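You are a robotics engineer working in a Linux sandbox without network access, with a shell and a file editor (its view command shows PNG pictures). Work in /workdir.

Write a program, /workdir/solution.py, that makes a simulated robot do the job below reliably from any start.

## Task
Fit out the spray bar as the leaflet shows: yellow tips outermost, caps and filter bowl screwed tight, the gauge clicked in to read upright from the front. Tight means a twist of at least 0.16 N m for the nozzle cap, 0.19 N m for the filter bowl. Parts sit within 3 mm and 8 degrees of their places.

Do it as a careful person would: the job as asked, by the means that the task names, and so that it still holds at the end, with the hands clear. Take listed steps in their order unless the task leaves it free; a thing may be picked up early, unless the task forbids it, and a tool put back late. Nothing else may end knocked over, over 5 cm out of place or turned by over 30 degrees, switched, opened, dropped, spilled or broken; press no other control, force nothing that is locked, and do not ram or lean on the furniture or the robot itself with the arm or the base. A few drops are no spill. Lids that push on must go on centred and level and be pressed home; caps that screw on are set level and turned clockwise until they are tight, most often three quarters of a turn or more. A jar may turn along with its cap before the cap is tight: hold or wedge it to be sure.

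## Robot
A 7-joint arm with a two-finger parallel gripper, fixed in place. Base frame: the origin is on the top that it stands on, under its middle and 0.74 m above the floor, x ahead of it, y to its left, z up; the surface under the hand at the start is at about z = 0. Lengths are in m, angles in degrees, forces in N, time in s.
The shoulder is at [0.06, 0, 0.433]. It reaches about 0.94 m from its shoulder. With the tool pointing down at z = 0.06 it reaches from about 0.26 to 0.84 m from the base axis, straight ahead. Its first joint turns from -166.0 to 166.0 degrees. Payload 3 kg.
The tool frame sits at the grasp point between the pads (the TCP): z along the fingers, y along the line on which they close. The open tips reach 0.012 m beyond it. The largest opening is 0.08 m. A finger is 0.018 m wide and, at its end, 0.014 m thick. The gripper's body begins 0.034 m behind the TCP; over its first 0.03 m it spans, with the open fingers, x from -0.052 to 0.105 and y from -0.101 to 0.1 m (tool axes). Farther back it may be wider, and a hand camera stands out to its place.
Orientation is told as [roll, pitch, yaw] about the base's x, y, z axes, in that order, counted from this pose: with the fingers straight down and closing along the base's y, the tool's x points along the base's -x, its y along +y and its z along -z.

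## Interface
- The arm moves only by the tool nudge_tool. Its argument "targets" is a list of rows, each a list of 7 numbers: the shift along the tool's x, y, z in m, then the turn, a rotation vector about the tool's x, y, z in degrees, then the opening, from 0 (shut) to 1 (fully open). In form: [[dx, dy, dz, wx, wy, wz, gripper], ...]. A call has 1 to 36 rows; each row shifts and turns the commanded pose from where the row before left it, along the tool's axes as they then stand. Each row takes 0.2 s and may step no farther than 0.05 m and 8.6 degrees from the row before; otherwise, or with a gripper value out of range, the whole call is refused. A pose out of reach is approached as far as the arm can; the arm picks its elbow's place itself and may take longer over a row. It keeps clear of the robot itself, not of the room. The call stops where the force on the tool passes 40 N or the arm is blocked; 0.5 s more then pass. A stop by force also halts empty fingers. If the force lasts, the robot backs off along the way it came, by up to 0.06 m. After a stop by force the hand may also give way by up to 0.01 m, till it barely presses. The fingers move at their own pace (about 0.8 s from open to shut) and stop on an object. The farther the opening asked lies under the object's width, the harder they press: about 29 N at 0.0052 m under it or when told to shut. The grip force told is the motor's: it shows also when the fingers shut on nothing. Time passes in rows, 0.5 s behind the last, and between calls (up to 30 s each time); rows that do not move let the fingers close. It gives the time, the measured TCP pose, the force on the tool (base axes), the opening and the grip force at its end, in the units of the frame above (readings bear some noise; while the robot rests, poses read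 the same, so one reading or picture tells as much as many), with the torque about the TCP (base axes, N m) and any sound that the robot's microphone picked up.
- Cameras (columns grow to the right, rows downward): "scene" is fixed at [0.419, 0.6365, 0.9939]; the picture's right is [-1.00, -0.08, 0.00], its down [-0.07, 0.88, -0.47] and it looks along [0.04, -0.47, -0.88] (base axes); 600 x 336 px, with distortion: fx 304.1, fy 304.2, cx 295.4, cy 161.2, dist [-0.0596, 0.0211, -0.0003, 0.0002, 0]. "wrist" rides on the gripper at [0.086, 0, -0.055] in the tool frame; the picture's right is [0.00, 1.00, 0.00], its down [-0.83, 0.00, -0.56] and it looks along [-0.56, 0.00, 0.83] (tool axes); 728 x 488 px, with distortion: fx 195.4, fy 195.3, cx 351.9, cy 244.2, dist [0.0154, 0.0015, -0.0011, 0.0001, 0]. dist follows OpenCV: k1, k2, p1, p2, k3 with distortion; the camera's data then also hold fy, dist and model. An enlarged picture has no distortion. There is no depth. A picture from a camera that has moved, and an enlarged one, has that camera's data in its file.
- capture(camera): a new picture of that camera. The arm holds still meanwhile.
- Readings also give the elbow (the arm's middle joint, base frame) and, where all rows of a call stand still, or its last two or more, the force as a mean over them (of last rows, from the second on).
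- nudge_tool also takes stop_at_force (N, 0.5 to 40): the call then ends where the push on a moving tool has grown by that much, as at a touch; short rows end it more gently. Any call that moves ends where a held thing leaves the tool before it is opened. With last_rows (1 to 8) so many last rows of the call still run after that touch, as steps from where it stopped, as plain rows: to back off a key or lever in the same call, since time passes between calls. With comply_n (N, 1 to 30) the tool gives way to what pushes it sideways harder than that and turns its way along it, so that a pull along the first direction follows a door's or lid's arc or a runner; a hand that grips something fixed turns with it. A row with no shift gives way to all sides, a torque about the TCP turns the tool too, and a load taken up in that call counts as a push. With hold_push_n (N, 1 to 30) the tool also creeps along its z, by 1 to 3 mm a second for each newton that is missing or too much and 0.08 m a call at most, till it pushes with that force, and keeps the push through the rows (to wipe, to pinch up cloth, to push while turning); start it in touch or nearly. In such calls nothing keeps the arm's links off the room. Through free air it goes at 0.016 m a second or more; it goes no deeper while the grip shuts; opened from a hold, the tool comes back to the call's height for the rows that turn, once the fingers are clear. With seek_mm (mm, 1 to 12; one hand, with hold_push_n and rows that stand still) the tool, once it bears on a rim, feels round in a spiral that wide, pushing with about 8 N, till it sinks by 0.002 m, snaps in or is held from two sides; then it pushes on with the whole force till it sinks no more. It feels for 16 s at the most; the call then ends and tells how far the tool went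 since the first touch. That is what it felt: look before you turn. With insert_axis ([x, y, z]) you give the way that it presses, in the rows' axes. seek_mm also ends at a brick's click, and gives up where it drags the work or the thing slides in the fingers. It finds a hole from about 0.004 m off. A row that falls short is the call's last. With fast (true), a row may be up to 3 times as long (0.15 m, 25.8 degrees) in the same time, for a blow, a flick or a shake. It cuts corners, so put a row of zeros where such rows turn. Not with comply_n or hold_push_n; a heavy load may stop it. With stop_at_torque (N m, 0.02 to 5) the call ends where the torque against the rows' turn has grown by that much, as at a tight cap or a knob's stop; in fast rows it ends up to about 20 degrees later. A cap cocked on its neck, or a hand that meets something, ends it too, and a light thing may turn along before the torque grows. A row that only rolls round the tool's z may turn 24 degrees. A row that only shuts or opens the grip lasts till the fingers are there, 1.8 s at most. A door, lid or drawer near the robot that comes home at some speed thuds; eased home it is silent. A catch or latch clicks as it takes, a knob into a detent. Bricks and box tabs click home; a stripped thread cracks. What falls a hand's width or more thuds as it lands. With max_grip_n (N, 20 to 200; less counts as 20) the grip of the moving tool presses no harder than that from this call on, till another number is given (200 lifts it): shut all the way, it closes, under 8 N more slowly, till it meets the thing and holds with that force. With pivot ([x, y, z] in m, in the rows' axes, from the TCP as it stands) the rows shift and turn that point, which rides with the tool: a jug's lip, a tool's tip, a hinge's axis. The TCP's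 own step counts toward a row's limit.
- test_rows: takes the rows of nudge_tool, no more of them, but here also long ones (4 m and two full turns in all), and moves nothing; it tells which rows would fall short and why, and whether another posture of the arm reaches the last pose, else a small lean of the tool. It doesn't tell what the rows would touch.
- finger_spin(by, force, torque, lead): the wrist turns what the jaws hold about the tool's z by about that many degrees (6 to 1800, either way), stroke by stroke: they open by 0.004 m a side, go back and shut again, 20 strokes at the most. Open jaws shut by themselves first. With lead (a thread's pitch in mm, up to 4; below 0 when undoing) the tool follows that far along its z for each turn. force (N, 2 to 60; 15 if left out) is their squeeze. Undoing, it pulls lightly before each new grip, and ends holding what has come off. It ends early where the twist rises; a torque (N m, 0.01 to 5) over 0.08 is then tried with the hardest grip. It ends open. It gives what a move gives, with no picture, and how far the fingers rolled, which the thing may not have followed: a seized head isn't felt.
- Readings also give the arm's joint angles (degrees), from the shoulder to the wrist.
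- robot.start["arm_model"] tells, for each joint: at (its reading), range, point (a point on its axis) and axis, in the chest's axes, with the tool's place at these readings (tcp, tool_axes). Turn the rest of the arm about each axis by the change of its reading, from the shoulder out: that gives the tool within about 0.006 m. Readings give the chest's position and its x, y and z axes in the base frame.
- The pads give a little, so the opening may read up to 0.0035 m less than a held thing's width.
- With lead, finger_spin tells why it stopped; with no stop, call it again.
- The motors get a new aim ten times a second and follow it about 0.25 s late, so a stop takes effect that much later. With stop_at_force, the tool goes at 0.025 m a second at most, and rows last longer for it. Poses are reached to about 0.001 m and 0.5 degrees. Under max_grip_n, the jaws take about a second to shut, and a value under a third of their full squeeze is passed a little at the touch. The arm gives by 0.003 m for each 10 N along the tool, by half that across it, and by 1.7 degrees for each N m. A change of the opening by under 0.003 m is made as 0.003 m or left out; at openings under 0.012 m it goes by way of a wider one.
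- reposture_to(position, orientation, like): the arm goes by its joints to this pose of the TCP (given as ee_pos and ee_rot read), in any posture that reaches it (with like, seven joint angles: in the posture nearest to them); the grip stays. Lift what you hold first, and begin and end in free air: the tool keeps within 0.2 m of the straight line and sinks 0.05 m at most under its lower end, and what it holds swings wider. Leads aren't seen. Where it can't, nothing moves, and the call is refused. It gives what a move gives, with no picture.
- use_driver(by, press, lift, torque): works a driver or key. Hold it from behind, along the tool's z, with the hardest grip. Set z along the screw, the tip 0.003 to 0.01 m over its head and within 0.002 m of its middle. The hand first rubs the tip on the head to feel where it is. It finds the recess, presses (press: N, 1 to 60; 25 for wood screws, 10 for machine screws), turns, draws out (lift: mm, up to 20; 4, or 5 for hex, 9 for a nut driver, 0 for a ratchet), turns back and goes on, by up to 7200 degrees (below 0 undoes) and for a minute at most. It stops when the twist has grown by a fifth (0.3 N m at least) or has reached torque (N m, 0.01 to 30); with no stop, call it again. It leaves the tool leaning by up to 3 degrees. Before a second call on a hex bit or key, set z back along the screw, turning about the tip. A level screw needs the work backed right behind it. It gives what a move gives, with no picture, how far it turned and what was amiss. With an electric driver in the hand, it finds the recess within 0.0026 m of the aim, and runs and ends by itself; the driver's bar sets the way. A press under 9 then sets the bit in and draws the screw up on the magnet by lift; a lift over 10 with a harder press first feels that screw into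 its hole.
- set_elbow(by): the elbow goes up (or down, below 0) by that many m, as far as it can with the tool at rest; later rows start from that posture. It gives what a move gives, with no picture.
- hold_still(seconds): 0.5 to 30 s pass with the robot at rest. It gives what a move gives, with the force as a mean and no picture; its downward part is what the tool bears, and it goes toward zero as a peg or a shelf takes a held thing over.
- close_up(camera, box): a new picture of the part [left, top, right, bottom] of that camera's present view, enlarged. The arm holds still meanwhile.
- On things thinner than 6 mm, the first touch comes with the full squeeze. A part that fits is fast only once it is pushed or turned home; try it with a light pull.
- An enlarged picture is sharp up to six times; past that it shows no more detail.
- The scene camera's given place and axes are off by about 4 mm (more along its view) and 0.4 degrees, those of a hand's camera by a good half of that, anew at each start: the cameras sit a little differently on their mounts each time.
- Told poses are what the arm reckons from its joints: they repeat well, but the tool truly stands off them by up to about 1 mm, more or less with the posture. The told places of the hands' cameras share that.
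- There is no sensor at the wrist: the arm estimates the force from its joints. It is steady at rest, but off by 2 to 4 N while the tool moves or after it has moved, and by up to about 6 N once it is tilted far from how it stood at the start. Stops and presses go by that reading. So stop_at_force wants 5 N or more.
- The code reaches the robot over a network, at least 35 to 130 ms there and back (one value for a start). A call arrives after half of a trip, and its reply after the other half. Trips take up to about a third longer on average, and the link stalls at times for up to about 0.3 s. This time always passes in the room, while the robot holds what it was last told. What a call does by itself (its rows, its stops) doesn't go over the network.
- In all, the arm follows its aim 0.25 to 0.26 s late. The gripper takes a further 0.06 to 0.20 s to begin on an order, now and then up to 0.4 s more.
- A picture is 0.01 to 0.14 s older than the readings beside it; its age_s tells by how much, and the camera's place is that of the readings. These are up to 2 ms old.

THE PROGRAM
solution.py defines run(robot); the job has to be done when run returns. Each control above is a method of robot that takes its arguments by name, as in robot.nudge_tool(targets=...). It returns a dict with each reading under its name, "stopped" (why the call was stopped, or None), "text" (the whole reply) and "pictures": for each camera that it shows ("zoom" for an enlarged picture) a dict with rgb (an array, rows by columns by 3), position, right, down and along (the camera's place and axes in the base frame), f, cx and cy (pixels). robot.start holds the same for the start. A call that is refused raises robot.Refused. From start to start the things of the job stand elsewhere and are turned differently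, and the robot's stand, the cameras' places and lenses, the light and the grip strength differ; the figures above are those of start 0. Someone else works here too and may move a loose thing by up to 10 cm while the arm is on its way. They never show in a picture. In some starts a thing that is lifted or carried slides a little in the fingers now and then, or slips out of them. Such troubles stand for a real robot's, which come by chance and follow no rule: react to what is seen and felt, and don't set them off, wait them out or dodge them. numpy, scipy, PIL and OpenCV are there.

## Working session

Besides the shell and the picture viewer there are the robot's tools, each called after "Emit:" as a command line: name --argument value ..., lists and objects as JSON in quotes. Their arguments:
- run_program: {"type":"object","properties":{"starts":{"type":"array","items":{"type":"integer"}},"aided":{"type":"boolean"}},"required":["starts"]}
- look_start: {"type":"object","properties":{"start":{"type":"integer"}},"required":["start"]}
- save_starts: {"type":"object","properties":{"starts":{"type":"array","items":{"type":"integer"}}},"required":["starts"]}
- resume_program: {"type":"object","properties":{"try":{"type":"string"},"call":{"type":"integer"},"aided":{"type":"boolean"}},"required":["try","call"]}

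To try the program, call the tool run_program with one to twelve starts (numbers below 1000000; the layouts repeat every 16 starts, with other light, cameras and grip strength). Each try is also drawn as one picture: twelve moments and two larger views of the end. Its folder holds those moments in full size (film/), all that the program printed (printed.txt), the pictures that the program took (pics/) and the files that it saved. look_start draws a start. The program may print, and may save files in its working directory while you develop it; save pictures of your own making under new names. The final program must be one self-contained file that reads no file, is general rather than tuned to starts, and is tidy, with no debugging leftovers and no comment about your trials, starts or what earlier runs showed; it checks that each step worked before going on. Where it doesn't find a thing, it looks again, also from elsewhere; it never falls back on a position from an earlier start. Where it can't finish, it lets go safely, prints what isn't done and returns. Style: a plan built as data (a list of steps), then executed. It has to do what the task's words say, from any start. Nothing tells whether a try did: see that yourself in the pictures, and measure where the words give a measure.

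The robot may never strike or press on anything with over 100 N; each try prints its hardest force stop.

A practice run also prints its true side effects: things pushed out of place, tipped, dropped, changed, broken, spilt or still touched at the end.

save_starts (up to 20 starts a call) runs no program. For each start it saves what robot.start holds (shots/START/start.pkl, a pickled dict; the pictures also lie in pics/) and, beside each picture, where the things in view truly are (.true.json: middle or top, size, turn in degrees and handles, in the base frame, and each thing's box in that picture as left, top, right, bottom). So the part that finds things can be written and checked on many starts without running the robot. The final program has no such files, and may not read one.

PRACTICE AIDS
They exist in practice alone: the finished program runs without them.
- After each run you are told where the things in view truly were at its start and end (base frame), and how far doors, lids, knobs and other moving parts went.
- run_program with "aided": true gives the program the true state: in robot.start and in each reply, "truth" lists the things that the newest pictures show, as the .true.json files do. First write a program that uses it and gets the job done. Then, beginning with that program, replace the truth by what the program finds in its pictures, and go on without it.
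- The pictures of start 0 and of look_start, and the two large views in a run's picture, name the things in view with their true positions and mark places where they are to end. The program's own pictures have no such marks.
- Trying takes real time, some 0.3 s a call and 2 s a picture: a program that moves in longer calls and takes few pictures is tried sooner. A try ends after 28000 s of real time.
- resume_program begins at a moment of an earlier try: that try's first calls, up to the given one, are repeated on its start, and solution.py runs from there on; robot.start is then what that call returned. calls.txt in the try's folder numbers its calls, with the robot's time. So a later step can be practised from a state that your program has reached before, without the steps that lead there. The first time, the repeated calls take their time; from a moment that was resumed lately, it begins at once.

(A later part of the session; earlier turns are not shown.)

```bash
cd /workdir && cat src/a_geometry.py src/b_vision.py
```

```text
"""Fits out the pretreat spray bar: finds the parts with the wrist camera and puts them on in the leaflet's order."""
from dataclasses import dataclass, replace

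import cv2
import numpy as np
from scipy import ndimage
from scipy.spatial.transform import Rotation

MM = 1e-3
UP = np.array([0., 0., 1.])
TOOL_DOWN = np.diag([-1., 1., -1.])


class Trouble(Exception):
    """Something did not go as it should."""


# ---------------------------------------------------------------- geometry

def unit(vector):
    return vector / np.maximum(np.linalg.norm(vector, axis=-1, keepdims=True), 1e-12)


def turn(rotation_vector):
    """The matrix of a rotation vector given in degrees."""
    return Rotation.from_rotvec(rotation_vector, degrees=True).as_matrix()


def angle_between(a, b):
    return np.degrees(np.arccos(np.clip(unit(a) @ unit(b), -1, 1)))


def bearing(vector):
    return np.degrees(np.arctan2(vector[..., 1], vector[..., 0]))


def level(heading):
    """The level unit vector of a heading."""
    return np.array([np.cos(np.radians(heading)), np.sin(np.radians(heading)), 0.])


def tool_axes(heading, lean=0.):
    """Tool axes with the camera facing the heading and the fingers leaning that way from straight down."""
    return turn(UP * heading) @ turn([0, -lean, 0]) @ TOOL_DOWN


def lattice(*ranges):
    """All combinations of the ranges, one to a row."""
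    return np.stack(np.meshgrid(*ranges, indexing='ij'), -1).reshape(-1, len(ranges))


@dataclass
class Frame:
    """An origin and three axes (columns)."""
    origin: np.ndarray
    axes: np.ndarray

    @staticmethod
    def on_bench(x, y, heading):
        return Frame(np.array([x, y, 0.]), turn(UP * heading))

    def outer(self, points):
        return np.asarray(points) @ self.axes.T + self.origin

    def inner(self, points):
        return (np.asarray(points) - self.origin) @ self.axes

    def __matmul__(self, other):
        return Frame(self.outer(other.origin), self.axes @ other.axes)

    def inverse(self):
        return Frame(-self.origin @ self.axes, self.axes.T)

    def shifted(self, by):
        return Frame(self.origin + by, self.axes)


BASE = Frame(np.zeros(3), np.eye(3))


@dataclass
class Pose:
    """Where a round part is: the middle of its foot, and its axis from the foot to the head."""
    foot: np.ndarray
    axis: np.ndarray

    def at(self, height):
        return self.foot + self.axis * height

    def outer(self, frame):
        return Pose(frame.outer(self.foot), frame.axes @ self.axis)

    def inner(self, frame):
        return Pose(frame.inner(self.foot), self.axis @ frame.axes)


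class Box:
    def __init__(self, frame, low, high):
        self.frame, self.low, self.high = frame, np.minimum(low, high), np.maximum(low, high)

    def distance(self, points):
        beyond = np.abs(self.frame.inner(points) - (self.low + self.high) / 2) - (self.high - self.low) / 2
        return np.linalg.norm(np.maximum(beyond, 0), axis=-1) + np.minimum(beyond.max(-1), 0)

    def hides(self, eye, points, margin=0.):
        """Which of the points lie behind the box, seen from the eye."""
        start = self.frame.inner(eye)
        way = self.frame.inner(points) - start + 1e-12
        a, b = (self.low - margin - start) / way, (self.high + margin - start) / way
        near, far = np.minimum(a, b).max(-1), np.maximum(a, b).min(-1)
        return (near < far) & (near < 1) & (far > 0)

    def skin(self, pitch):
        """Points all over the surface."""
        points = lattice(*(np.linspace(a, b, int(np.ceil((b - a) / pitch)) + 1) for a, b in zip(self.low, self.high)))
        return self.frame.outer(points[(np.isclose(points, self.low) | np.isclose(points, self.high)).any(1)])


class Cylinder:
    def __init__(self, pose, radius, height):
        self.pose, self.radius, self.height = pose, radius, height

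    def distance(self, points):
        offset = points - self.pose.at(self.height / 2)
        along = offset @ self.pose.axis
        out = np.sqrt(np.maximum((offset * offset).sum(-1) - along ** 2, 0)) - self.radius
        over = np.abs(along) - self.height / 2
        return np.hypot(np.maximum(out, 0), np.maximum(over, 0)) + np.minimum(np.maximum(out, over), 0)


def clearance(points, obstacles):
    """The distance from each point to the nearest obstacle."""
    nearest = np.ones(points.shape[:-1])
    for obstacle in obstacles:
        nearest = np.minimum(nearest, obstacle.distance(points))
    return nearest


# ---------------------------------------------------------------- the robot's own shape

PAD_MIDDLE = np.array([0., 0., 0.0034])
STAND = Box(BASE, (-0.22, -0.133, 0.062), (0.147, 0.23, 0.102))
ROBOT_BODY = [
    STAND,
    Box(BASE, (-0.10, -0.10, 0.10), (0.07, 0.10, 0.25)),
    Cylinder(Pose(np.array([0.06, 0., 0.10]), UP), 0.074, 0.40),
    Cylinder(Pose(np.array([-0.17, 0.17, 0.10]), UP), 0.05, 1.2),
]
HAND_BODY = [
    Box(BASE, (-0.021, -0.101, -0.055), (0.021, 0.101, -0.034)),
    Box(BASE, (-0.027, -0.103, -0.075), (0.027, 0.103, -0.055)),
    Box(BASE, (-0.032, -0.104, -0.135), (0.032, 0.104, -0.075)),
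    Box(BASE, (-0.052, -0.016, -0.086), (-0.025, 0.016, -0.045)),
    Box(BASE, (0.03, -0.006, -0.098), (0.08, 0.006, -0.066)),
    Box(Frame(np.array([0.086, 0., -0.055]), turn([0, -34, 0])), (-0.015, -0.015, -0.028), (0.015, 0.015, 0.)),
]


def finger_boxes(gap):
    """The two fingers in the tool frame: pad, shank and root."""
    return [Box(BASE, (-half, side * (gap / 2 + inside), top), (half, side * (gap / 2 + outside), bottom))
            for side in (-1, 1)
            for half, inside, outside, top, bottom in ((0.009, 0., 0.0145, -0.006, 0.012),
                                                       (0.010, 0.009, 0.022, -0.018, -0.006),
                                                       (0.011, 0.013, 0.027, -0.034, -0.018))]


# ---------------------------------------------------------------- pictures

# Mixes of log red, green and blue that make a colour stand out against the bench.
CHANNELS = {
    'red': (1., -1., 0.),
    'yellow': (0.7, 0.3, -1.),
    'blue': (-0.7, -0.3, 1.),
    'green': (-0.8, 1., -0.2),
    'dark': (-1 / 3, -1 / 3, -1 / 3),
    'light': (1 / 3, 1 / 3, 1 / 3),
    'pale': (1.2, -1.8, 1.2),
    'bench': (-0.5, 1., -0.5),
}


class View:
    """A picture, the frame of its camera (right, down, along) and the boxes of the hand that are in its way."""

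    def __init__(self, picture, camera, blockers=()):
        self.camera, self.blockers = camera, list(blockers)
        self.focal = np.array([picture['f'], picture.get('fy', picture['f'])])
        self.centre = np.array([picture['cx'], picture['cy']])
        self.dist = np.array(picture.get('dist', np.zeros(5)), float)
        self.size = np.array(picture['rgb'].shape[1::-1])
        self.log = np.log(cv2.GaussianBlur(picture['rgb'].astype(np.float32), (0, 0), 0.7) + 8)

    def project(self, points):
        local = self.camera.inner(points)
        depth = np.maximum(local[..., 2], 1e-3)
        x, y = np.clip(local[..., 0] / depth, -5, 5), np.clip(local[..., 1] / depth, -5, 5)
        k1, k2, p1, p2, k3 = self.dist
        r2 = x * x + y * y
        gain = 1 + r2 * (k1 + r2 * (k2 + r2 * k3))
        bent = [x * gain + 2 * p1 * x * y + p2 * (r2 + 2 * x * x), y * gain + 2 * p2 * x * y + p1 * (r2 + 2 * y * y)]
        return np.stack(bent, -1) * self.focal + self.centre

    def shows(self, points, margin=0.001):
        pixels = self.project(points)
        shown = ((pixels > 3) & (pixels < self.size - 4)).all(-1) & (self.camera.inner(points)[..., 2] > 0.01)
        for box in self.blockers:
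            shown &= ~box.hides(self.camera.origin, points, margin)
        return shown

    def pixels_per_metre(self, point):
        return self.focal[0] / self.camera.inner(point)[2]

    def channel(self, name):
        return self.log @ np.float32(CHANNELS[name])


def sample(image, pixels):
    return ndimage.map_coordinates(image, [pixels[..., 1], pixels[..., 0]], order=1, mode='nearest')


def find_edges(view, image, points, tangents, outward, reach):
    """For points of a contour: the steepest outward fall of the image nearby, as pixels, normals and strengths."""
    pixels = view.project(points)
    normals = unit(view.project(points + 1e-5 * tangents) - pixels)[:, ::-1] * (1, -1)
    normals *= np.sign(((view.project(points + 1e-5 * outward) - pixels) * normals).sum(1))[:, None]
    steps = np.arange(-reach - 1.5, reach + 1.6, 0.5)
    profile = sample(image, pixels[:, None] + steps[:, None] * normals[:, None])
    fall = profile[:, :-4] + profile[:, 1:-3] - profile[:, 3:-1] - profile[:, 4:]
    steps = steps[2:-2]
    best = (fall * (1 - 0.3 * (steps / reach) ** 2))[:, 1:-1].argmax(1) + 1
    before, peak, after = (fall[np.arange(len(best)), best + k] for k in (-1, 0, 1))
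    offset = steps[best] + 0.5 * np.clip(0.5 * (before - after) / np.minimum(before - 2 * peak + after, -1e-6), -1, 1)
    return pixels + offset[:, None] * normals, normals, peak / 2


def solve(residuals, count):
    """One Gauss-Newton step from zero."""
    now = residuals(np.zeros(count))
    slopes = np.stack([(residuals(step) - now) / 1e-3 for step in np.eye(count) * 1e-3], 1)
    return -np.linalg.lstsq(slopes, now, rcond=None)[0]


class Shape:
    """A solid of revolution. Its outline is a list of (radius, height, coloured) in mm, where coloured
    tells whether the stretch that ends there stands out in the channel."""

    def __init__(self, channel, outline, contrast=0.12):
        table = np.array(outline, float)
        self.channel, self.contrast = channel, contrast
        self.r, self.z, self.coloured = table[:, 0] * MM, table[:, 1] * MM, table[1:, 2] > 0
        self.radius, self.height = self.r.max(), self.z.max()

    def looks_coloured(self, eye, points):
        """Whether the rays from the eye through the points first meet a coloured stretch (all in own axes)."""
        way = points - eye
        nearest, coloured = np.full(len(points), np.inf), np.zeros(len(points), bool)
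        with np.errstate(all='ignore'):
            for r0, z0, r1, z1, flag in zip(self.r, self.z, self.r[1:], self.z[1:], self.coloured):
                if z0 == z1:
                    t = (z0 - eye[2]) / way[:, 2]
                    r = np.linalg.norm(eye[:2] + t[:, None] * way[:, :2], axis=1)
                    hits = [(t, (r - r0) * (r - r1) <= 0)]
                else:
                    slope = (r1 - r0) / (z1 - z0)
                    start, gain = r0 + slope * (eye[2] - z0), slope * way[:, 2]
                    a = (way[:, :2] ** 2).sum(1) - gain ** 2
                    b = way[:, :2] @ eye[:2] - start * gain
                    root = np.sqrt(b * b - a * (eye[:2] @ eye[:2] - start ** 2))
                    hits = [(t, (eye[2] + t * way[:, 2] - z0) * (eye[2] + t * way[:, 2] - z1) <= 0)
                            for t in ((-b - root) / a, (-b + root) / a)]
                for t, valid in hits:
                    first = valid & (t > 0) & (t < nearest)
                    nearest[first], coloured[first] = t[first], flag
        return coloured

    def contour(self, pose, view):
        """The visible border of the coloured area: points, tangents and outward directions."""
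        across = unit(np.cross(pose.axis, view.camera.origin - pose.foot + 1e-7))
        frame = Frame(pose.foot, np.stack([np.cross(across, pose.axis), across, pose.axis], 1))
        eye = frame.inner(view.camera.origin)
        pitch = (self.radius + self.height) / 50
        points, tangents = [], []
        for r, z in zip(self.r, self.z):
            angles = np.linspace(0, 2 * np.pi, int(2 * np.pi * r / pitch), endpoint=False)
            points.append(np.stack([r * np.cos(angles), r * np.sin(angles), z + 0 * angles], 1))
            tangents.append(np.stack([-np.sin(angles), np.cos(angles), 0 * angles], 1))
        for r0, z0, r1, z1 in zip(self.r, self.z, self.r[1:], self.z[1:]):
            cosine = 2 if z0 == z1 else (r0 + (r1 - r0) / (z1 - z0) * (eye[2] - z0)) / max(eye[0], 1e-9)
            if abs(cosine) < 1:
                shares = np.arange(0.5, abs(z1 - z0) / pitch)[:, None] * pitch / abs(z1 - z0)
                for side in (-1, 1):
                    radial = np.array([cosine, side * np.sqrt(1 - cosine ** 2), 0])
                    a, b = radial * r0 + UP * z0, radial * r1 + UP * z1
                    points.append(a + (b - a) * shares)
                    tangents.append(unit(b - a) + 0 * shares)
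        points, tangents = np.vstack(points), np.vstack(tangents)
        aside = unit(np.cross(tangents, points - eye))
        left, right = (self.looks_coloured(eye, points + side * 3e-5 * aside) for side in (-1, 1))
        keep = (left != right) & view.shows(frame.outer(points))
        outward = np.where(left[:, None], aside, -aside)
        return frame.outer(points[keep]), tangents[keep] @ frame.axes.T, outward[keep] @ frame.axes.T

    def search(self, pose, view, span, plane=np.eye(3)[:2]):
        """The best of a grid of shifts of the pose in a plane, and how well its contour lies on edges."""
        points, _, outward = (array[::2] for array in self.contour(pose, view))
        if len(points) < 8:
            return pose, 0.
        image, score = view.channel(self.channel), 0.
        while span > 0.0003:
            pitch = span / 6
            shifts = lattice(*[np.arange(-6, 7) * pitch] * 2) @ plane
            aside = outward * max(0.8 * pitch, 1.2 / view.pixels_per_metre(pose.foot))
            inside, outside = (sample(image, view.project(points + shifts[:, None] + side * aside)) for side in (-1, 1))
            scores = np.clip((inside - outside) / (3 * self.contrast), -1, 1).mean(1)
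            score, shift = scores.max(), shifts[scores.argmax()]
            pose, points, span = Pose(pose.foot + shift, pose.axis), points + shift, span / 4
        return pose, score

    def fit(self, pose, views, shift_doubt, turn_doubt=(0, 0, 0), axes=np.eye(3), expected=None):
        """Fits the contour to the edges of the views. The doubts (m and degrees, in the given axes) tell how far
        it may stray from the expected pose. Gives the pose and the share of the contour that lies on edges."""
        expected = expected or pose
        doubts = np.r_[shift_doubt, np.radians(turn_doubt), 0.4] + 1e-9
        images = [view.channel(self.channel) for view in views]
        swell, quality = 0., 0.
        for reach in (9, 6, 4, 3, 2.5, 2.5):
            hub = pose.at(self.height / 2)
            strayed = np.r_[(hub - expected.at(self.height / 2)) @ axes, np.cross(expected.axis, pose.axis) @ axes, swell]
            slopes, errors, on_edge = [np.eye(7)], [-strayed / doubts], []
            for view, image in zip(views, images):
                points, tangents, outward = self.contour(pose, view)
                if len(points) < 12:
                    continue
                edges, normals, strength = find_edges(view, image, points, tangents, outward, reach)
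                pixels = view.project(points)
                error = ((edges - pixels) * normals).sum(1) - swell
                moves = [axis + 0 * points for axis in axes.T] + [np.cross(axis, points - hub) for axis in axes.T]
                slope = np.stack([((view.project(points + 1e-6 * move) - pixels) * normals).sum(1) / 1e-6
                                  for move in moves] + [np.ones(len(points))], 1)
                sharp = np.clip(strength / self.contrast - 0.5, 0, 1)
                weight = np.sqrt(sharp / (1 + (3 * error / reach) ** 2) * 50 / len(points))
                slopes.append(slope * doubts * weight[:, None])
                errors.append(error * weight)
                on_edge.append(np.mean((np.abs(error) < 1.8) & (strength > self.contrast)))
            if not on_edge:
                return pose, 0.
            step = np.linalg.lstsq(np.vstack(slopes), np.concatenate(errors), rcond=None)[0] * doubts
            axis = turn(np.degrees(axes @ step[3:6])) @ pose.axis
            pose = Pose(hub + axes @ step[:3] - axis * self.height / 2, axis)
            swell, quality = swell + step[6], float(np.mean(on_edge))
        return pose, quality


def pad_edges():
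    """Edges of the black pads of the open hand, in the tool frame: points, tangents and outward directions."""
    shares = np.linspace(0, 1, 14)[:, None]
    rows = []
    for side in (-1, 1):
        for a, b, outward in (((-9, 41, -5.35), (-9, 46, -5.35), (0, 0, -1)),
                              ((9, 42.5, 9.4), (9, 47.5, 9.4), (0, 0, 1)),
                              ((9, 49.3, -4), (9, 49.3, 7), (0, 1, 0))):
            a, b, outward = (np.array(vector) * (1, side, 1) for vector in (a, b, outward))
            rows.append(np.stack([(a + (b - a) * shares) * MM, unit(b - a) + 0 * shares, outward + 0 * shares]))
    return np.concatenate(rows, 1)


def fit_mount(pictures, told):
    """The camera's true frame in the tool frame, from pictures of the open fingers, and the share of edges found."""
    points, tangents, outward = pad_edges()
    views = [View(picture, told) for picture in pictures]
    images = [view.channel('dark') for view in views]
    doubts = np.array([2 * MM] * 3 + [0.15] * 3)

    def place(change):
        for view in views:
            view.camera = Frame(told.origin + change[:3] * doubts[:3], turn(change[3:] * doubts[3:]) @ told.axes)

    def contrast(change):
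        place(change)
        return sum(np.clip(sample(image, view.project(points - outward * 0.6 * MM))
                           - sample(image, view.project(points + outward * 0.6 * MM)), -0.5, 0.5).sum()
                   for view, image in zip(views, images))

    shifts = lattice(*[np.arange(-3, 3.1, 0.4)] * 3)
    change = max((np.r_[shift, 0, 0, 0] for shift in shifts[np.linalg.norm(shifts, axis=1) < 3.6]), key=contrast)
    for reach in (6, 4, 3, 2.5, 2.5):
        place(change)
        found = [find_edges(view, image, points, tangents, outward, reach) for view, image in zip(views, images)]

        def errors(step):
            place(change + step)
            return np.concatenate([((view.project(points) - edges) * normals).sum(1)
                                   for view, (edges, normals, _) in zip(views, found)])

        sharp = np.concatenate([strength for _, _, strength in found]) > 0.15
        weight = sharp * np.sqrt(1 / (1 + (4 * errors(0) / reach) ** 2) / len(views))
        change = change + solve(lambda step: np.r_[errors(step) * weight, change + step], 6)
    quality = np.mean(sharp & (np.abs(errors(0)) < 1))
    return views[0].camera, quality
```

```bash
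cd /workdir && cat src/d_arm.py dev_common.py ex5.py tools.py; ls runs; cat v/layouts.txt | head -60
```

```text
# ---------------------------------------------------------------- the arm

class Kinematics:
    """The arm's model, for many postures at once."""

    def __init__(self, start):
        model = start['arm_model']
        chest = Frame(np.array(start['chest position']), np.array(start['chest axes']).T)
        self.rest = np.array(model['at'])
        self.low, self.high = np.array(model['range']).T
        self.points, self.hinges = chest.outer(model['point']), unit(np.array(model['axis']) @ chest.axes.T)
        self.tool = chest @ Frame(np.array(model['tcp']), Rotation.from_matrix(np.array(model['tool_axes']).T).as_matrix())
        self.shoulder = self.points[1]

    def forward(self, postures):
        """TCP, tool axes, and a point and the axis of each joint."""
        rotation, shift = np.tile(np.eye(3), (len(postures), 1, 1)), np.zeros((len(postures), 3))
        points, hinges = [], []
        for point, hinge, angle in zip(self.points, self.hinges, (postures - self.rest).T):
            points.append(rotation @ point + shift)
            hinges.append(rotation @ hinge)
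            rotation = rotation @ turn(angle[:, None] * hinge)
            shift = points[-1] - rotation @ point
        return rotation @ self.tool.origin + shift, rotation @ self.tool.axes, np.stack(points, 1), np.stack(hinges, 1)

    def inverse(self, origins, axes, postures, margin=3.):
        """Postures near the given ones that reach the poses, and which of them do."""
        for _ in range(30):
            tcp, now, points, hinges = self.forward(postures)
            twist = Rotation.from_matrix(axes @ now.transpose(0, 2, 1)).as_rotvec()
            error = np.hstack([origins - tcp, 0.3 * twist])
            slopes = np.concatenate([np.cross(hinges, tcp[:, None] - points), 0.3 * hinges], 2)
            for _ in range(2):
                normal = slopes.transpose(0, 2, 1) @ slopes + 2e-4 * np.eye(6)
                step = np.degrees(slopes @ np.linalg.solve(normal, error[..., None]))[..., 0]
                stuck = ((postures <= self.low + margin) & (step < 0)) | ((postures >= self.high - margin) & (step > 0))
                slopes = slopes * ~stuck[..., None]
            step *= np.minimum(1, 20 / (np.abs(step).max(1, keepdims=True) + 1e-9))
            postures = np.clip(postures + step, self.low + margin, self.high - margin)
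        return postures, np.linalg.norm(error, axis=1) < 3e-4

    def seeds(self, origins, axes):
        """First guesses for each pose: the plain posture, and the wrist swung to either side."""
        azimuth = bearing(origins - self.shoulder)
        heading = bearing(axes[:, :, 1]) - 90
        guesses = []
        for swing in ((0, 0, 0, 0), (-28, 9, -95, 77), (28, -9, 95, -77), (25, -39, -55, 45), (-25, 39, 55, -45)):
            roll = (azimuth - heading + swing[3] + 225) % 360 - 225
            guesses.append(np.stack([azimuth + swing[0], 30 + 0 * roll, swing[1] + 0 * roll, 135 + 0 * roll,
                                     swing[2] + 0 * roll, 15 + 0 * roll, roll], 1))
        return np.clip(np.stack(guesses, 1), self.low, self.high)

    def link_clearance(self, postures, obstacles):
        """How far the links from the elbow to the flange stay from the obstacles."""
        tcp, axes, points, _ = self.forward(postures)
        elbow, wrist, pointing = points[:, 3], points[:, 4], axes[:, :, 2]
        balls = [(elbow + (wrist - elbow) * share, radius)
                 for share, radius in ((0, 0.09), (0.25, 0.08), (0.5, 0.08), (0.75, 0.085), (1, 0.075))]
        balls += [(tcp - pointing * back, radius) for back, radius in ((0.13, 0.047), (0.17, 0.05), (0.21, 0.055), (0.25, 0.05))]
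        centres = np.stack([centre for centre, _ in balls], 1)
        return (clearance(centres, obstacles) - [radius for _, radius in balls]).min(1)


class Arm:
    """Moves the tool and takes pictures. The rows of a move add up on the commanded pose, which aim follows."""

    def __init__(self, robot):
        self.robot, self.model = robot, Kinematics(robot.start)
        self.read(robot.start)
        self.aim, self.opening = self.tool, min(self.gap, 0.08)
        self.lens = robot.start['pictures']['wrist']
        self.told_mount = self.mount = self.tool.inverse() @ self.told_camera(self.lens)

    def read(self, reply):
        self.reply = reply
        axes = Rotation.from_euler('xyz', reply['ee_rot'], degrees=True).as_matrix() @ TOOL_DOWN
        self.tool = Frame(np.array(reply['ee_pos']), axes)
        self.posture, self.gap = np.array(reply['joint angles']), reply['finger_gap']
        self.force = np.array(reply['ft_force'])
        return reply['stopped']

    def call(self, control, **arguments):
        """Runs a control that leaves the tool wherever it ends."""
        stopped = self.read(getattr(self.robot, control)(**arguments))
        self.aim = self.tool
        return stopped

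    def move(self, goal, step=0.03, opening=None, rest=0, **options):
        """Moves the tool along a straight line. Gives the reason if it was stopped."""
        if opening is not None:
            self.opening = opening
        shift = goal.origin - self.aim.origin
        twist = Rotation.from_matrix(self.aim.axes.T @ goal.axes).as_rotvec(degrees=True)
        count = int(max(1, np.ceil(np.linalg.norm(shift) / step), np.ceil(np.linalg.norm(twist) / 6)))
        grip = float(np.clip(self.opening / 0.08, 0, 1))
        rows = [[*(shift / count @ self.aim.axes @ turn(twist * k / count)).tolist(), *(twist / count).tolist(), grip]
                for k in range(count)] + [[0.] * 6 + [grip]] * rest
        for first in range(0, len(rows), 36):
            stopped = self.read(self.robot.nudge_tool(targets=rows[first:first + 36], **options))
            if stopped:
                self.aim = self.tool
                return stopped
        strayed = np.linalg.norm(self.tool.origin - goal.origin) > 1.3 * MM
        self.aim = self.tool if strayed else goal
        return None

    def reach(self, goal, step=0.03):
        """A move through free air that has to arrive."""
        for _ in range(3):
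            stopped = self.move(goal, step)
            if stopped:
                raise Trouble(f'the arm was stopped ({stopped})')
            if self.aim is goal:
                return
        if np.linalg.norm(self.tool.origin - goal.origin) > 3 * MM:
            raise Trouble('the arm fell short')

    def set_opening(self, opening, **options):
        self.move(self.aim, opening=opening, **options)

    def swing(self, goal, posture):
        """Goes to a pose by the joints."""
        angles = Rotation.from_matrix(goal.axes @ TOOL_DOWN).as_euler('xyz', degrees=True)
        try:
            stopped = self.call('reposture_to', position=goal.origin.tolist(), orientation=angles.tolist(),
                                like=posture.tolist())
        except self.robot.Refused as refusal:
            raise Trouble(f'the arm refused a move ({refusal})') from None
        if stopped or np.linalg.norm(self.tool.origin - goal.origin) > 5 * MM:
            raise Trouble(f'the arm did not arrive ({stopped})')
        self.aim = goal

    @staticmethod
    def told_camera(picture):
        axes = np.stack([picture['right'], picture['down'], picture['along']], 1)
        return Frame(np.array(picture['position']), Rotation.from_matrix(axes).as_matrix())

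    def picture(self, point=None, width=None):
        """The wrist camera's whole picture, or one enlarged to show that width around a point."""
        self.read(self.robot.hold_still(seconds=0.5))
        if point is None:
            return self.robot.capture(camera='wrist')['pictures']['wrist']
        whole = View(self.lens, self.tool @ self.mount)
        zoom = np.clip(whole.size[1] / (width * whole.pixels_per_metre(point)), 1.2, 6)
        half = whole.size / zoom / 2
        middle = np.clip(whole.project(point), half, whole.size - half)
        box = [int(edge) for edge in (*(middle - half), *(middle + half))]
        return self.robot.close_up(camera='wrist', box=box)['pictures']['zoom']

    def look(self, point=None, width=None):
        picture = self.picture(point, width)
        tool = self.told_camera(picture) @ self.told_mount.inverse()
        blockers = [Box(tool @ box.frame, box.low, box.high) for box in finger_boxes(self.gap) + HAND_BODY[:1]]
        view = View(picture, tool @ self.mount, blockers)
        view.tool = tool
        return view


import pickle as _pickle, time as _time
class Tap:
    """dev only: logs every call and keeps the pictures"""
    def __init__(s, robot):
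        s._r = robot; s.start = robot.start; s.Refused = robot.Refused; s.n = 0; s.f = open('log.txt', 'w', buffering=1)
    def note(s, *a): print('  #', *a, file=s.f)
    def __getattr__(s, name):
        def call(**kw):
            short = {k: (f'{len(v)} rows sum {np.round(np.sum(v, 0)[:6] * [1e3, 1e3, 1e3, 1, 1, 1], 1).tolist()} g {v[-1][6] * 80:.1f}' if k == 'targets' else np.round(v, 3).tolist() if isinstance(v, (list, float)) else v) for k, v in kw.items()}
            try: r = getattr(s._r, name)(**kw)
            except s.Refused as e:
                print('REFUSED', name, short, e, file=s.f); raise
            s.n += 1
            if name in ('capture', 'close_up'): print(s.n, name, file=s.f)
            elif name == 'test_rows': print(s.n, name, r['text'], file=s.f)
            elif name != 'hold_still' or kw['seconds'] > .5:
                extra = [l for l in r['text'].split('\n') if l.split(':')[0] not in r or l.startswith('stopped')]
                print(s.n, name, short, '->', r['time'], r['ee_pos'], r['ee_rot'], 'F', r['ft_force'], 'T', r['torque'], 'gap', r['finger_gap'], r['gripper_force'], r['stopped'] or '', extra or '',
                      {k: v for k, v in r.items() if k not in ('stopped', 'text', 'time', 'ee_pos', 'ee_rot', 'ft_force', 'torque', 'finger_gap', 'gripper_force', 'joint angles', 'elbow', 'chest position', 'chest axes', 'pictures', 'truth') and not k.startswith('joints allow')} or '',
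                      r['joint angles'] if name == 'reposture_to' else '', file=s.f)
            return r
        return call
def run(robot):
    robot = Tap(robot); arm = Arm(robot); out = dict(start={k: v for k, v in robot.start.items() if k != 'pictures'}, told=arm.told_mount.__dict__, wide=[], fingers=[])
    az0 = bearing(arm.tool.origin - arm.model.shoulder)
    for az in sorted((-60, 0, 60), key=lambda a: -a * np.sign(az0)):
        goal = Frame(arm.model.shoulder * (1, 1, 0) + level(az) * 0.36 + UP * 0.36, tool_axes(az, -15))
        q, ok = arm.model.inverse(goal.origin[None], goal.axes[None], arm.model.seeds(goal.origin[None], goal.axes[None])[:, 0])
        arm.swing(goal, q[0])
        out['wide'].append(arm.picture()); out['fingers'].append(arm.picture(arm.tool.origin, 0.085))
        robot.note((arm.tool.inverse() @ arm.told_camera(out['wide'][-1])).origin, arm.told_mount.origin)
    _pickle.dump(out, open('out.pkl', 'wb'))
import numpy as np, cv2, json, pickle
def load(png):
    c=json.load(open(png[:-4]+'.json')); c={k:(np.array(v) if isinstance(v,list) else v) for k,v in c.items()}
    c['rgb']=cv2.imread(png)[:,:,::-1].copy(); return c
def proj(c,P):
    P=np.asarray(P,float); d=P-c['position']
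    x=d@c['right']/(d@c['along']); y=d@c['down']/(d@c['along'])
    if 'dist' in c:
        k1,k2,p1,p2,k3=c['dist']; r2=x*x+y*y; g=1+k1*r2+k2*r2*r2+k3*r2**3
        x,y=x*g+2*p1*x*y+p2*(r2+2*x*x), y*g+p1*(r2+2*y*y)+2*p2*x*y
    return np.stack([c['cx']+c['f']*x,c['cy']+c.get('fy',c['f'])*y],-1)
def ray(c,uv):
    uv=np.asarray(uv,float).reshape(-1,1,2)
    K=np.array([[c['f'],0,c['cx']],[0,c.get('fy',c['f']),c['cy']],[0,0,1]])
    n=cv2.undistortPoints(uv,K,np.array(c.get('dist',[0,0,0,0,0]),float)).reshape(-1,2)
    return n[:,:1]*c['right']+n[:,1:]*c['down']+c['along']
def onz(c,uv,z):
    d=ray(c,uv); return c['position']+d*((z-c['position'][2])/d[:,2:3])
def ortho(c,x0,x1,y0,y1,z,res):
    xs=np.arange(x1,x0,-res); ys=np.arange(y1,y0,-res)
    Y,X=np.meshgrid(ys,xs); P=np.stack([X,Y,np.full_like(X,z)],-1)
    uv=proj(c,P).astype(np.float32); uv[(P-c['position'])@c['along']<0.02]=-1
    return cv2.remap(c['rgb'],uv[...,0],uv[...,1],cv2.INTER_CUBIC)
def save(fn,rgb): cv2.imwrite(fn,np.ascontiguousarray(rgb[:,:,::-1]))
def montage(ims,n,fn):
    h=max(i.shape[0] for i in ims); w=max(i.shape[1] for i in ims)
    rows=(len(ims)+n-1)//n; o=np.zeros((rows*h,n*w,3),np.uint8)
    for k,i in enumerate(ims): o[k//n*h:k//n*h+i.shape[0],k%n*w:k%n*w+i.shape[1]]=i
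    save(fn,o)
002_start1
003_start5
004_start0
005_start7
006_start0
006_start1
007_start0
007_start16
007_start32
007_start48
start 0 16 seals [[0.687, 0.286], [0.655, 0.254], [0.623, 0.222], [0.591, 0.19]] [-135.0]
   base in bench [ 0.62  -0.284]
    blue spray tip     [0.196, -0.266, 0.011] r=0.33 bench [0.67  0.043] [0.021, 0.021, 0.022] 174.0 0 
    blue spray tip     [0.175, -0.215, 0.011] r=0.28 bench [ 0.648 -0.008] [0.021, 0.021, 0.022] -165.0 0 
    filter element     [0.548, 0.387, 0.028] r=0.67 bench [-0.041 -0.17 ] [0.026, 0.026, 0.056] -129.0 0 
    nozzle cap         [0.24, -0.226, 0.014] r=0.33 bench [0.61  0.046] [0.034, 0.034, 0.028] -151.0 0 
    nozzle cap         [0.14, -0.313, 0.014] r=0.34 bench [0.742 0.037] [0.034, 0.034, 0.028] -141.0 0 
    nozzle cap         [0.372, -0.352, 0.014] r=0.51 bench [0.606 0.228] [0.034, 0.034, 0.028] -138.0 0 
    nozzle cap         [0.294, -0.308, 0.014] r=0.43 bench [0.63  0.142] [0.034, 0.034, 0.028] 63.0 0 
    nozzle strainer    [0.378, 0.166, 0.022] r=0.41 bench [ 0.235 -0.134] [0.021, 0.021, 0.043] 48.0 0 
    nozzle strainer    [0.605, 0.024, 0.022] r=0.61 bench [0.175 0.127] [0.021, 0.021, 0.043] 160.0 0 
    nozzle strainer    [0.388, 0.233, 0.022] r=0.45 bench [ 0.181 -0.174] [0.021, 0.021, 0.043] 172.0 0 
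    nozzle strainer    [0.829, 0.14, 0.022] r=0.84 bench [-0.065  0.204] [0.021, 0.021, 0.043] 47.0 0 
    yellow spray tip   [0.056, -0.241, 0.011] r=0.25 bench [ 0.751 -0.074] [0.021, 0.021, 0.022] -132.0 0 
start 1 16 seals [[0.787, -0.284], [0.742, -0.284], [0.697, -0.284], [0.652, -0.284]] [180.0]
   base in bench [ 0.72  -0.284]
    blue spray tip     [-0.067, -0.384, 0.011] r=0.39 bench [0.786 0.1  ] [0.021, 0.021, 0.022] -167.0 0 
    blue spray tip     [0.123, -0.223, 0.011] r=0.25 bench [ 0.596 -0.061] [0.021, 0.021, 0.022] -152.0 0 
    filter element     [0.602, -0.348, 0.028] r=0.70 bench [0.118 0.064] [0.026, 0.026, 0.056] -172.0 0 
    nozzle cap         [0.178, -0.47, 0.014] r=0.50 bench [0.542 0.186] [0.034, 0.034, 0.028] -168.0 0 
    nozzle cap         [-0.008, -0.317, 0.014] r=0.32 bench [0.728 0.033] [0.034, 0.034, 0.028] 74.0 0 
    nozzle cap         [0.105, -0.325, 0.014] r=0.34 bench [0.614 0.041] [0.034, 0.034, 0.028] -168.0 0 
    nozzle strainer    [0.747, -0.488, 0.022] r=0.89 bench [-0.027  0.204] [0.021, 0.021, 0.043] -161.0 0 
    nozzle strainer    [0.733, -0.197, 0.022] r=0.76 bench [-0.013 -0.087] [0.021, 0.021, 0.043] -104.0 0 
    nozzle strainer    [0.565, -0.183, 0.022] r=0.59 bench [ 0.155 -0.101] [0.021, 0.021, 0.043] -172.0 0 
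    nozzle strainer    [0.321, -0.205, 0.022] r=0.38 bench [ 0.398 -0.079] [0.021, 0.021, 0.043] 72.0 0 
    yellow spray tip   [0.146, -0.166, 0.011] r=0.22 bench [ 0.574 -0.118] [0.021, 0.021, 0.022] -109.0 0 
    yellow spray tip   [0.093, -0.4, 0.011] r=0.41 bench [0.626 0.116] [0.021, 0.021, 0.022] 179.0 0 
start 2 15 seals [] []
    blue spray tip     [0.144, -0.17, 0.011] r=0.22 bench [0. 0.] [0.021, 0.021, 0.022] -87.0 0 
    blue spray tip     [0.387, 0.111, 0.011] r=0.40 bench [0. 0.] [0.021, 0.021, 0.022] -71.0 0 
    filter bowl        [0.193, 0.517, 0.023] r=0.55 bench [0. 0.] [0.047, 0.047, 0.061] -121.0 93 
    filter element     [0.396, 0.303, 0.028] r=0.50 bench [0. 0.] [0.026, 0.026, 0.056] -81.0 0 
    nozzle cap         [0.461, -0.003, 0.014] r=0.46 bench [0. 0.] [0.034, 0.034, 0.028] -86.0 0 
    nozzle cap         [0.209, -0.103, 0.014] r=0.23 bench [0. 0.] [0.034, 0.034, 0.028] -92.0 0 
    nozzle cap         [0.337, 0.02, 0.014] r=0.34 bench [0. 0.] [0.034, 0.034, 0.028] -60.0 0 
    nozzle cap         [0.345, -0.087, 0.014] r=0.36 bench [0. 0.] [0.034, 0.034, 0.028] -72.0 0 
    nozzle strainer    [0.431, 0.41, 0.022] r=0.59 bench [0. 0.] [0.021, 0.021, 0.043] 102.0 0 
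    nozzle strainer    [0.391, 0.467, 0.022] r=0.61 bench [0. 0.] [0.021, 0.021, 0.043] -6.0 0 
    nozzle strainer    [0.202, 0.737, 0.022] r=0.76 bench [0. 0.] [0.021, 0.021, 0.043] 171.0 0 
    nozzle strainer    [0.222, 0.278, 0.022] r=0.36 bench [0. 0.] [0.021, 0.021, 0.043] 155.0 0 
    pressure gauge     [0.19, 0.125, 0.031] r=0.23 bench [0. 0.] [0.05, 0.05, 0.048] -90.0 0 
    yellow spray tip   [0.155, 0.063, 0.011] r=0.17 bench [0. 0.] [0.021, 0.021, 0.022] -98.0 0 
    yellow spray tip   [0.26, -0.07, 0.011] r=0.27 bench [0. 0.] [0.021, 0.021, 0.022] -80.0 0 
start 3 16 seals [[0.742, -0.284], [0.697, -0.284], [0.652, -0.284]] [180.0]
   base in bench [ 0.697 -0.284]
    blue spray tip     [-0.06, -0.257, 0.011] r=0.26 bench [ 0.757 -0.027] [0.021, 0.021, 0.022] -176.0 0 
    blue spray tip     [0.166, -0.206, 0.011] r=0.26 bench [ 0.531 -0.078] [0.021, 0.021, 0.022] -158.0 0 
    filter element     [0.875, -0.185, 0.028] r=0.89 bench [-0.178 -0.099] [0.026, 0.026, 0.056] -18.0 0 
    nozzle cap         [0.075, -0.215, 0.014] r=0.23 bench [ 0.622 -0.069] [0.034, 0.034, 0.028] -164.0 0 
    nozzle cap         [-0.001, -0.325, 0.014] r=0.33 bench [0.698 0.041] [0.034, 0.034, 0.028] 168.0 0 
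    nozzle cap         [0.124, -0.389, 0.014] r=0.41 bench [0.573 0.105] [0.034, 0.034, 0.028] -10.0 0 
    nozzle cap         [0.064, -0.318, 0.014] r=0.32 bench [0.633 0.034] [0.034, 0.034, 0.028] -15.0 0 
    nozzle strainer    [0.817, -0.384, 0.022] r=0.90 bench [-0.12  0.1 ] [0.021, 0.021, 0.043] 32.0 0 
    nozzle strainer    [0.701, -0.162, 0.022] r=0.72 bench [-0.004 -0.122] [0.021, 0.021, 0.043] -108.0 0 
    nozzle strainer    [0.446, -0.413, 0.022] r=0.61 bench [0.251 0.129] [0.021, 0.021, 0.043] 14.0 0 
    nozzle strainer    [0.552, -0.395, 0.022] r=0.68 bench [0.145 0.111] [0.021, 0.021, 0.043] -100.0 0 
    yellow spray tip   [0.125, -0.167, 0.011] r=0.21 bench [ 0.572 -0.117] [0.021, 0.021, 0.022] -180.0 0 
    yellow spray tip   [0.023, -0.238, 0.011] r=0.24 bench [ 0.674 -0.046] [0.021, 0.021, 0.022] -178.0 0 
start 4 16 seals [[0.284, 0.442], [0.284, 0.397], [0.284, 0.353]] [-90.0]
```

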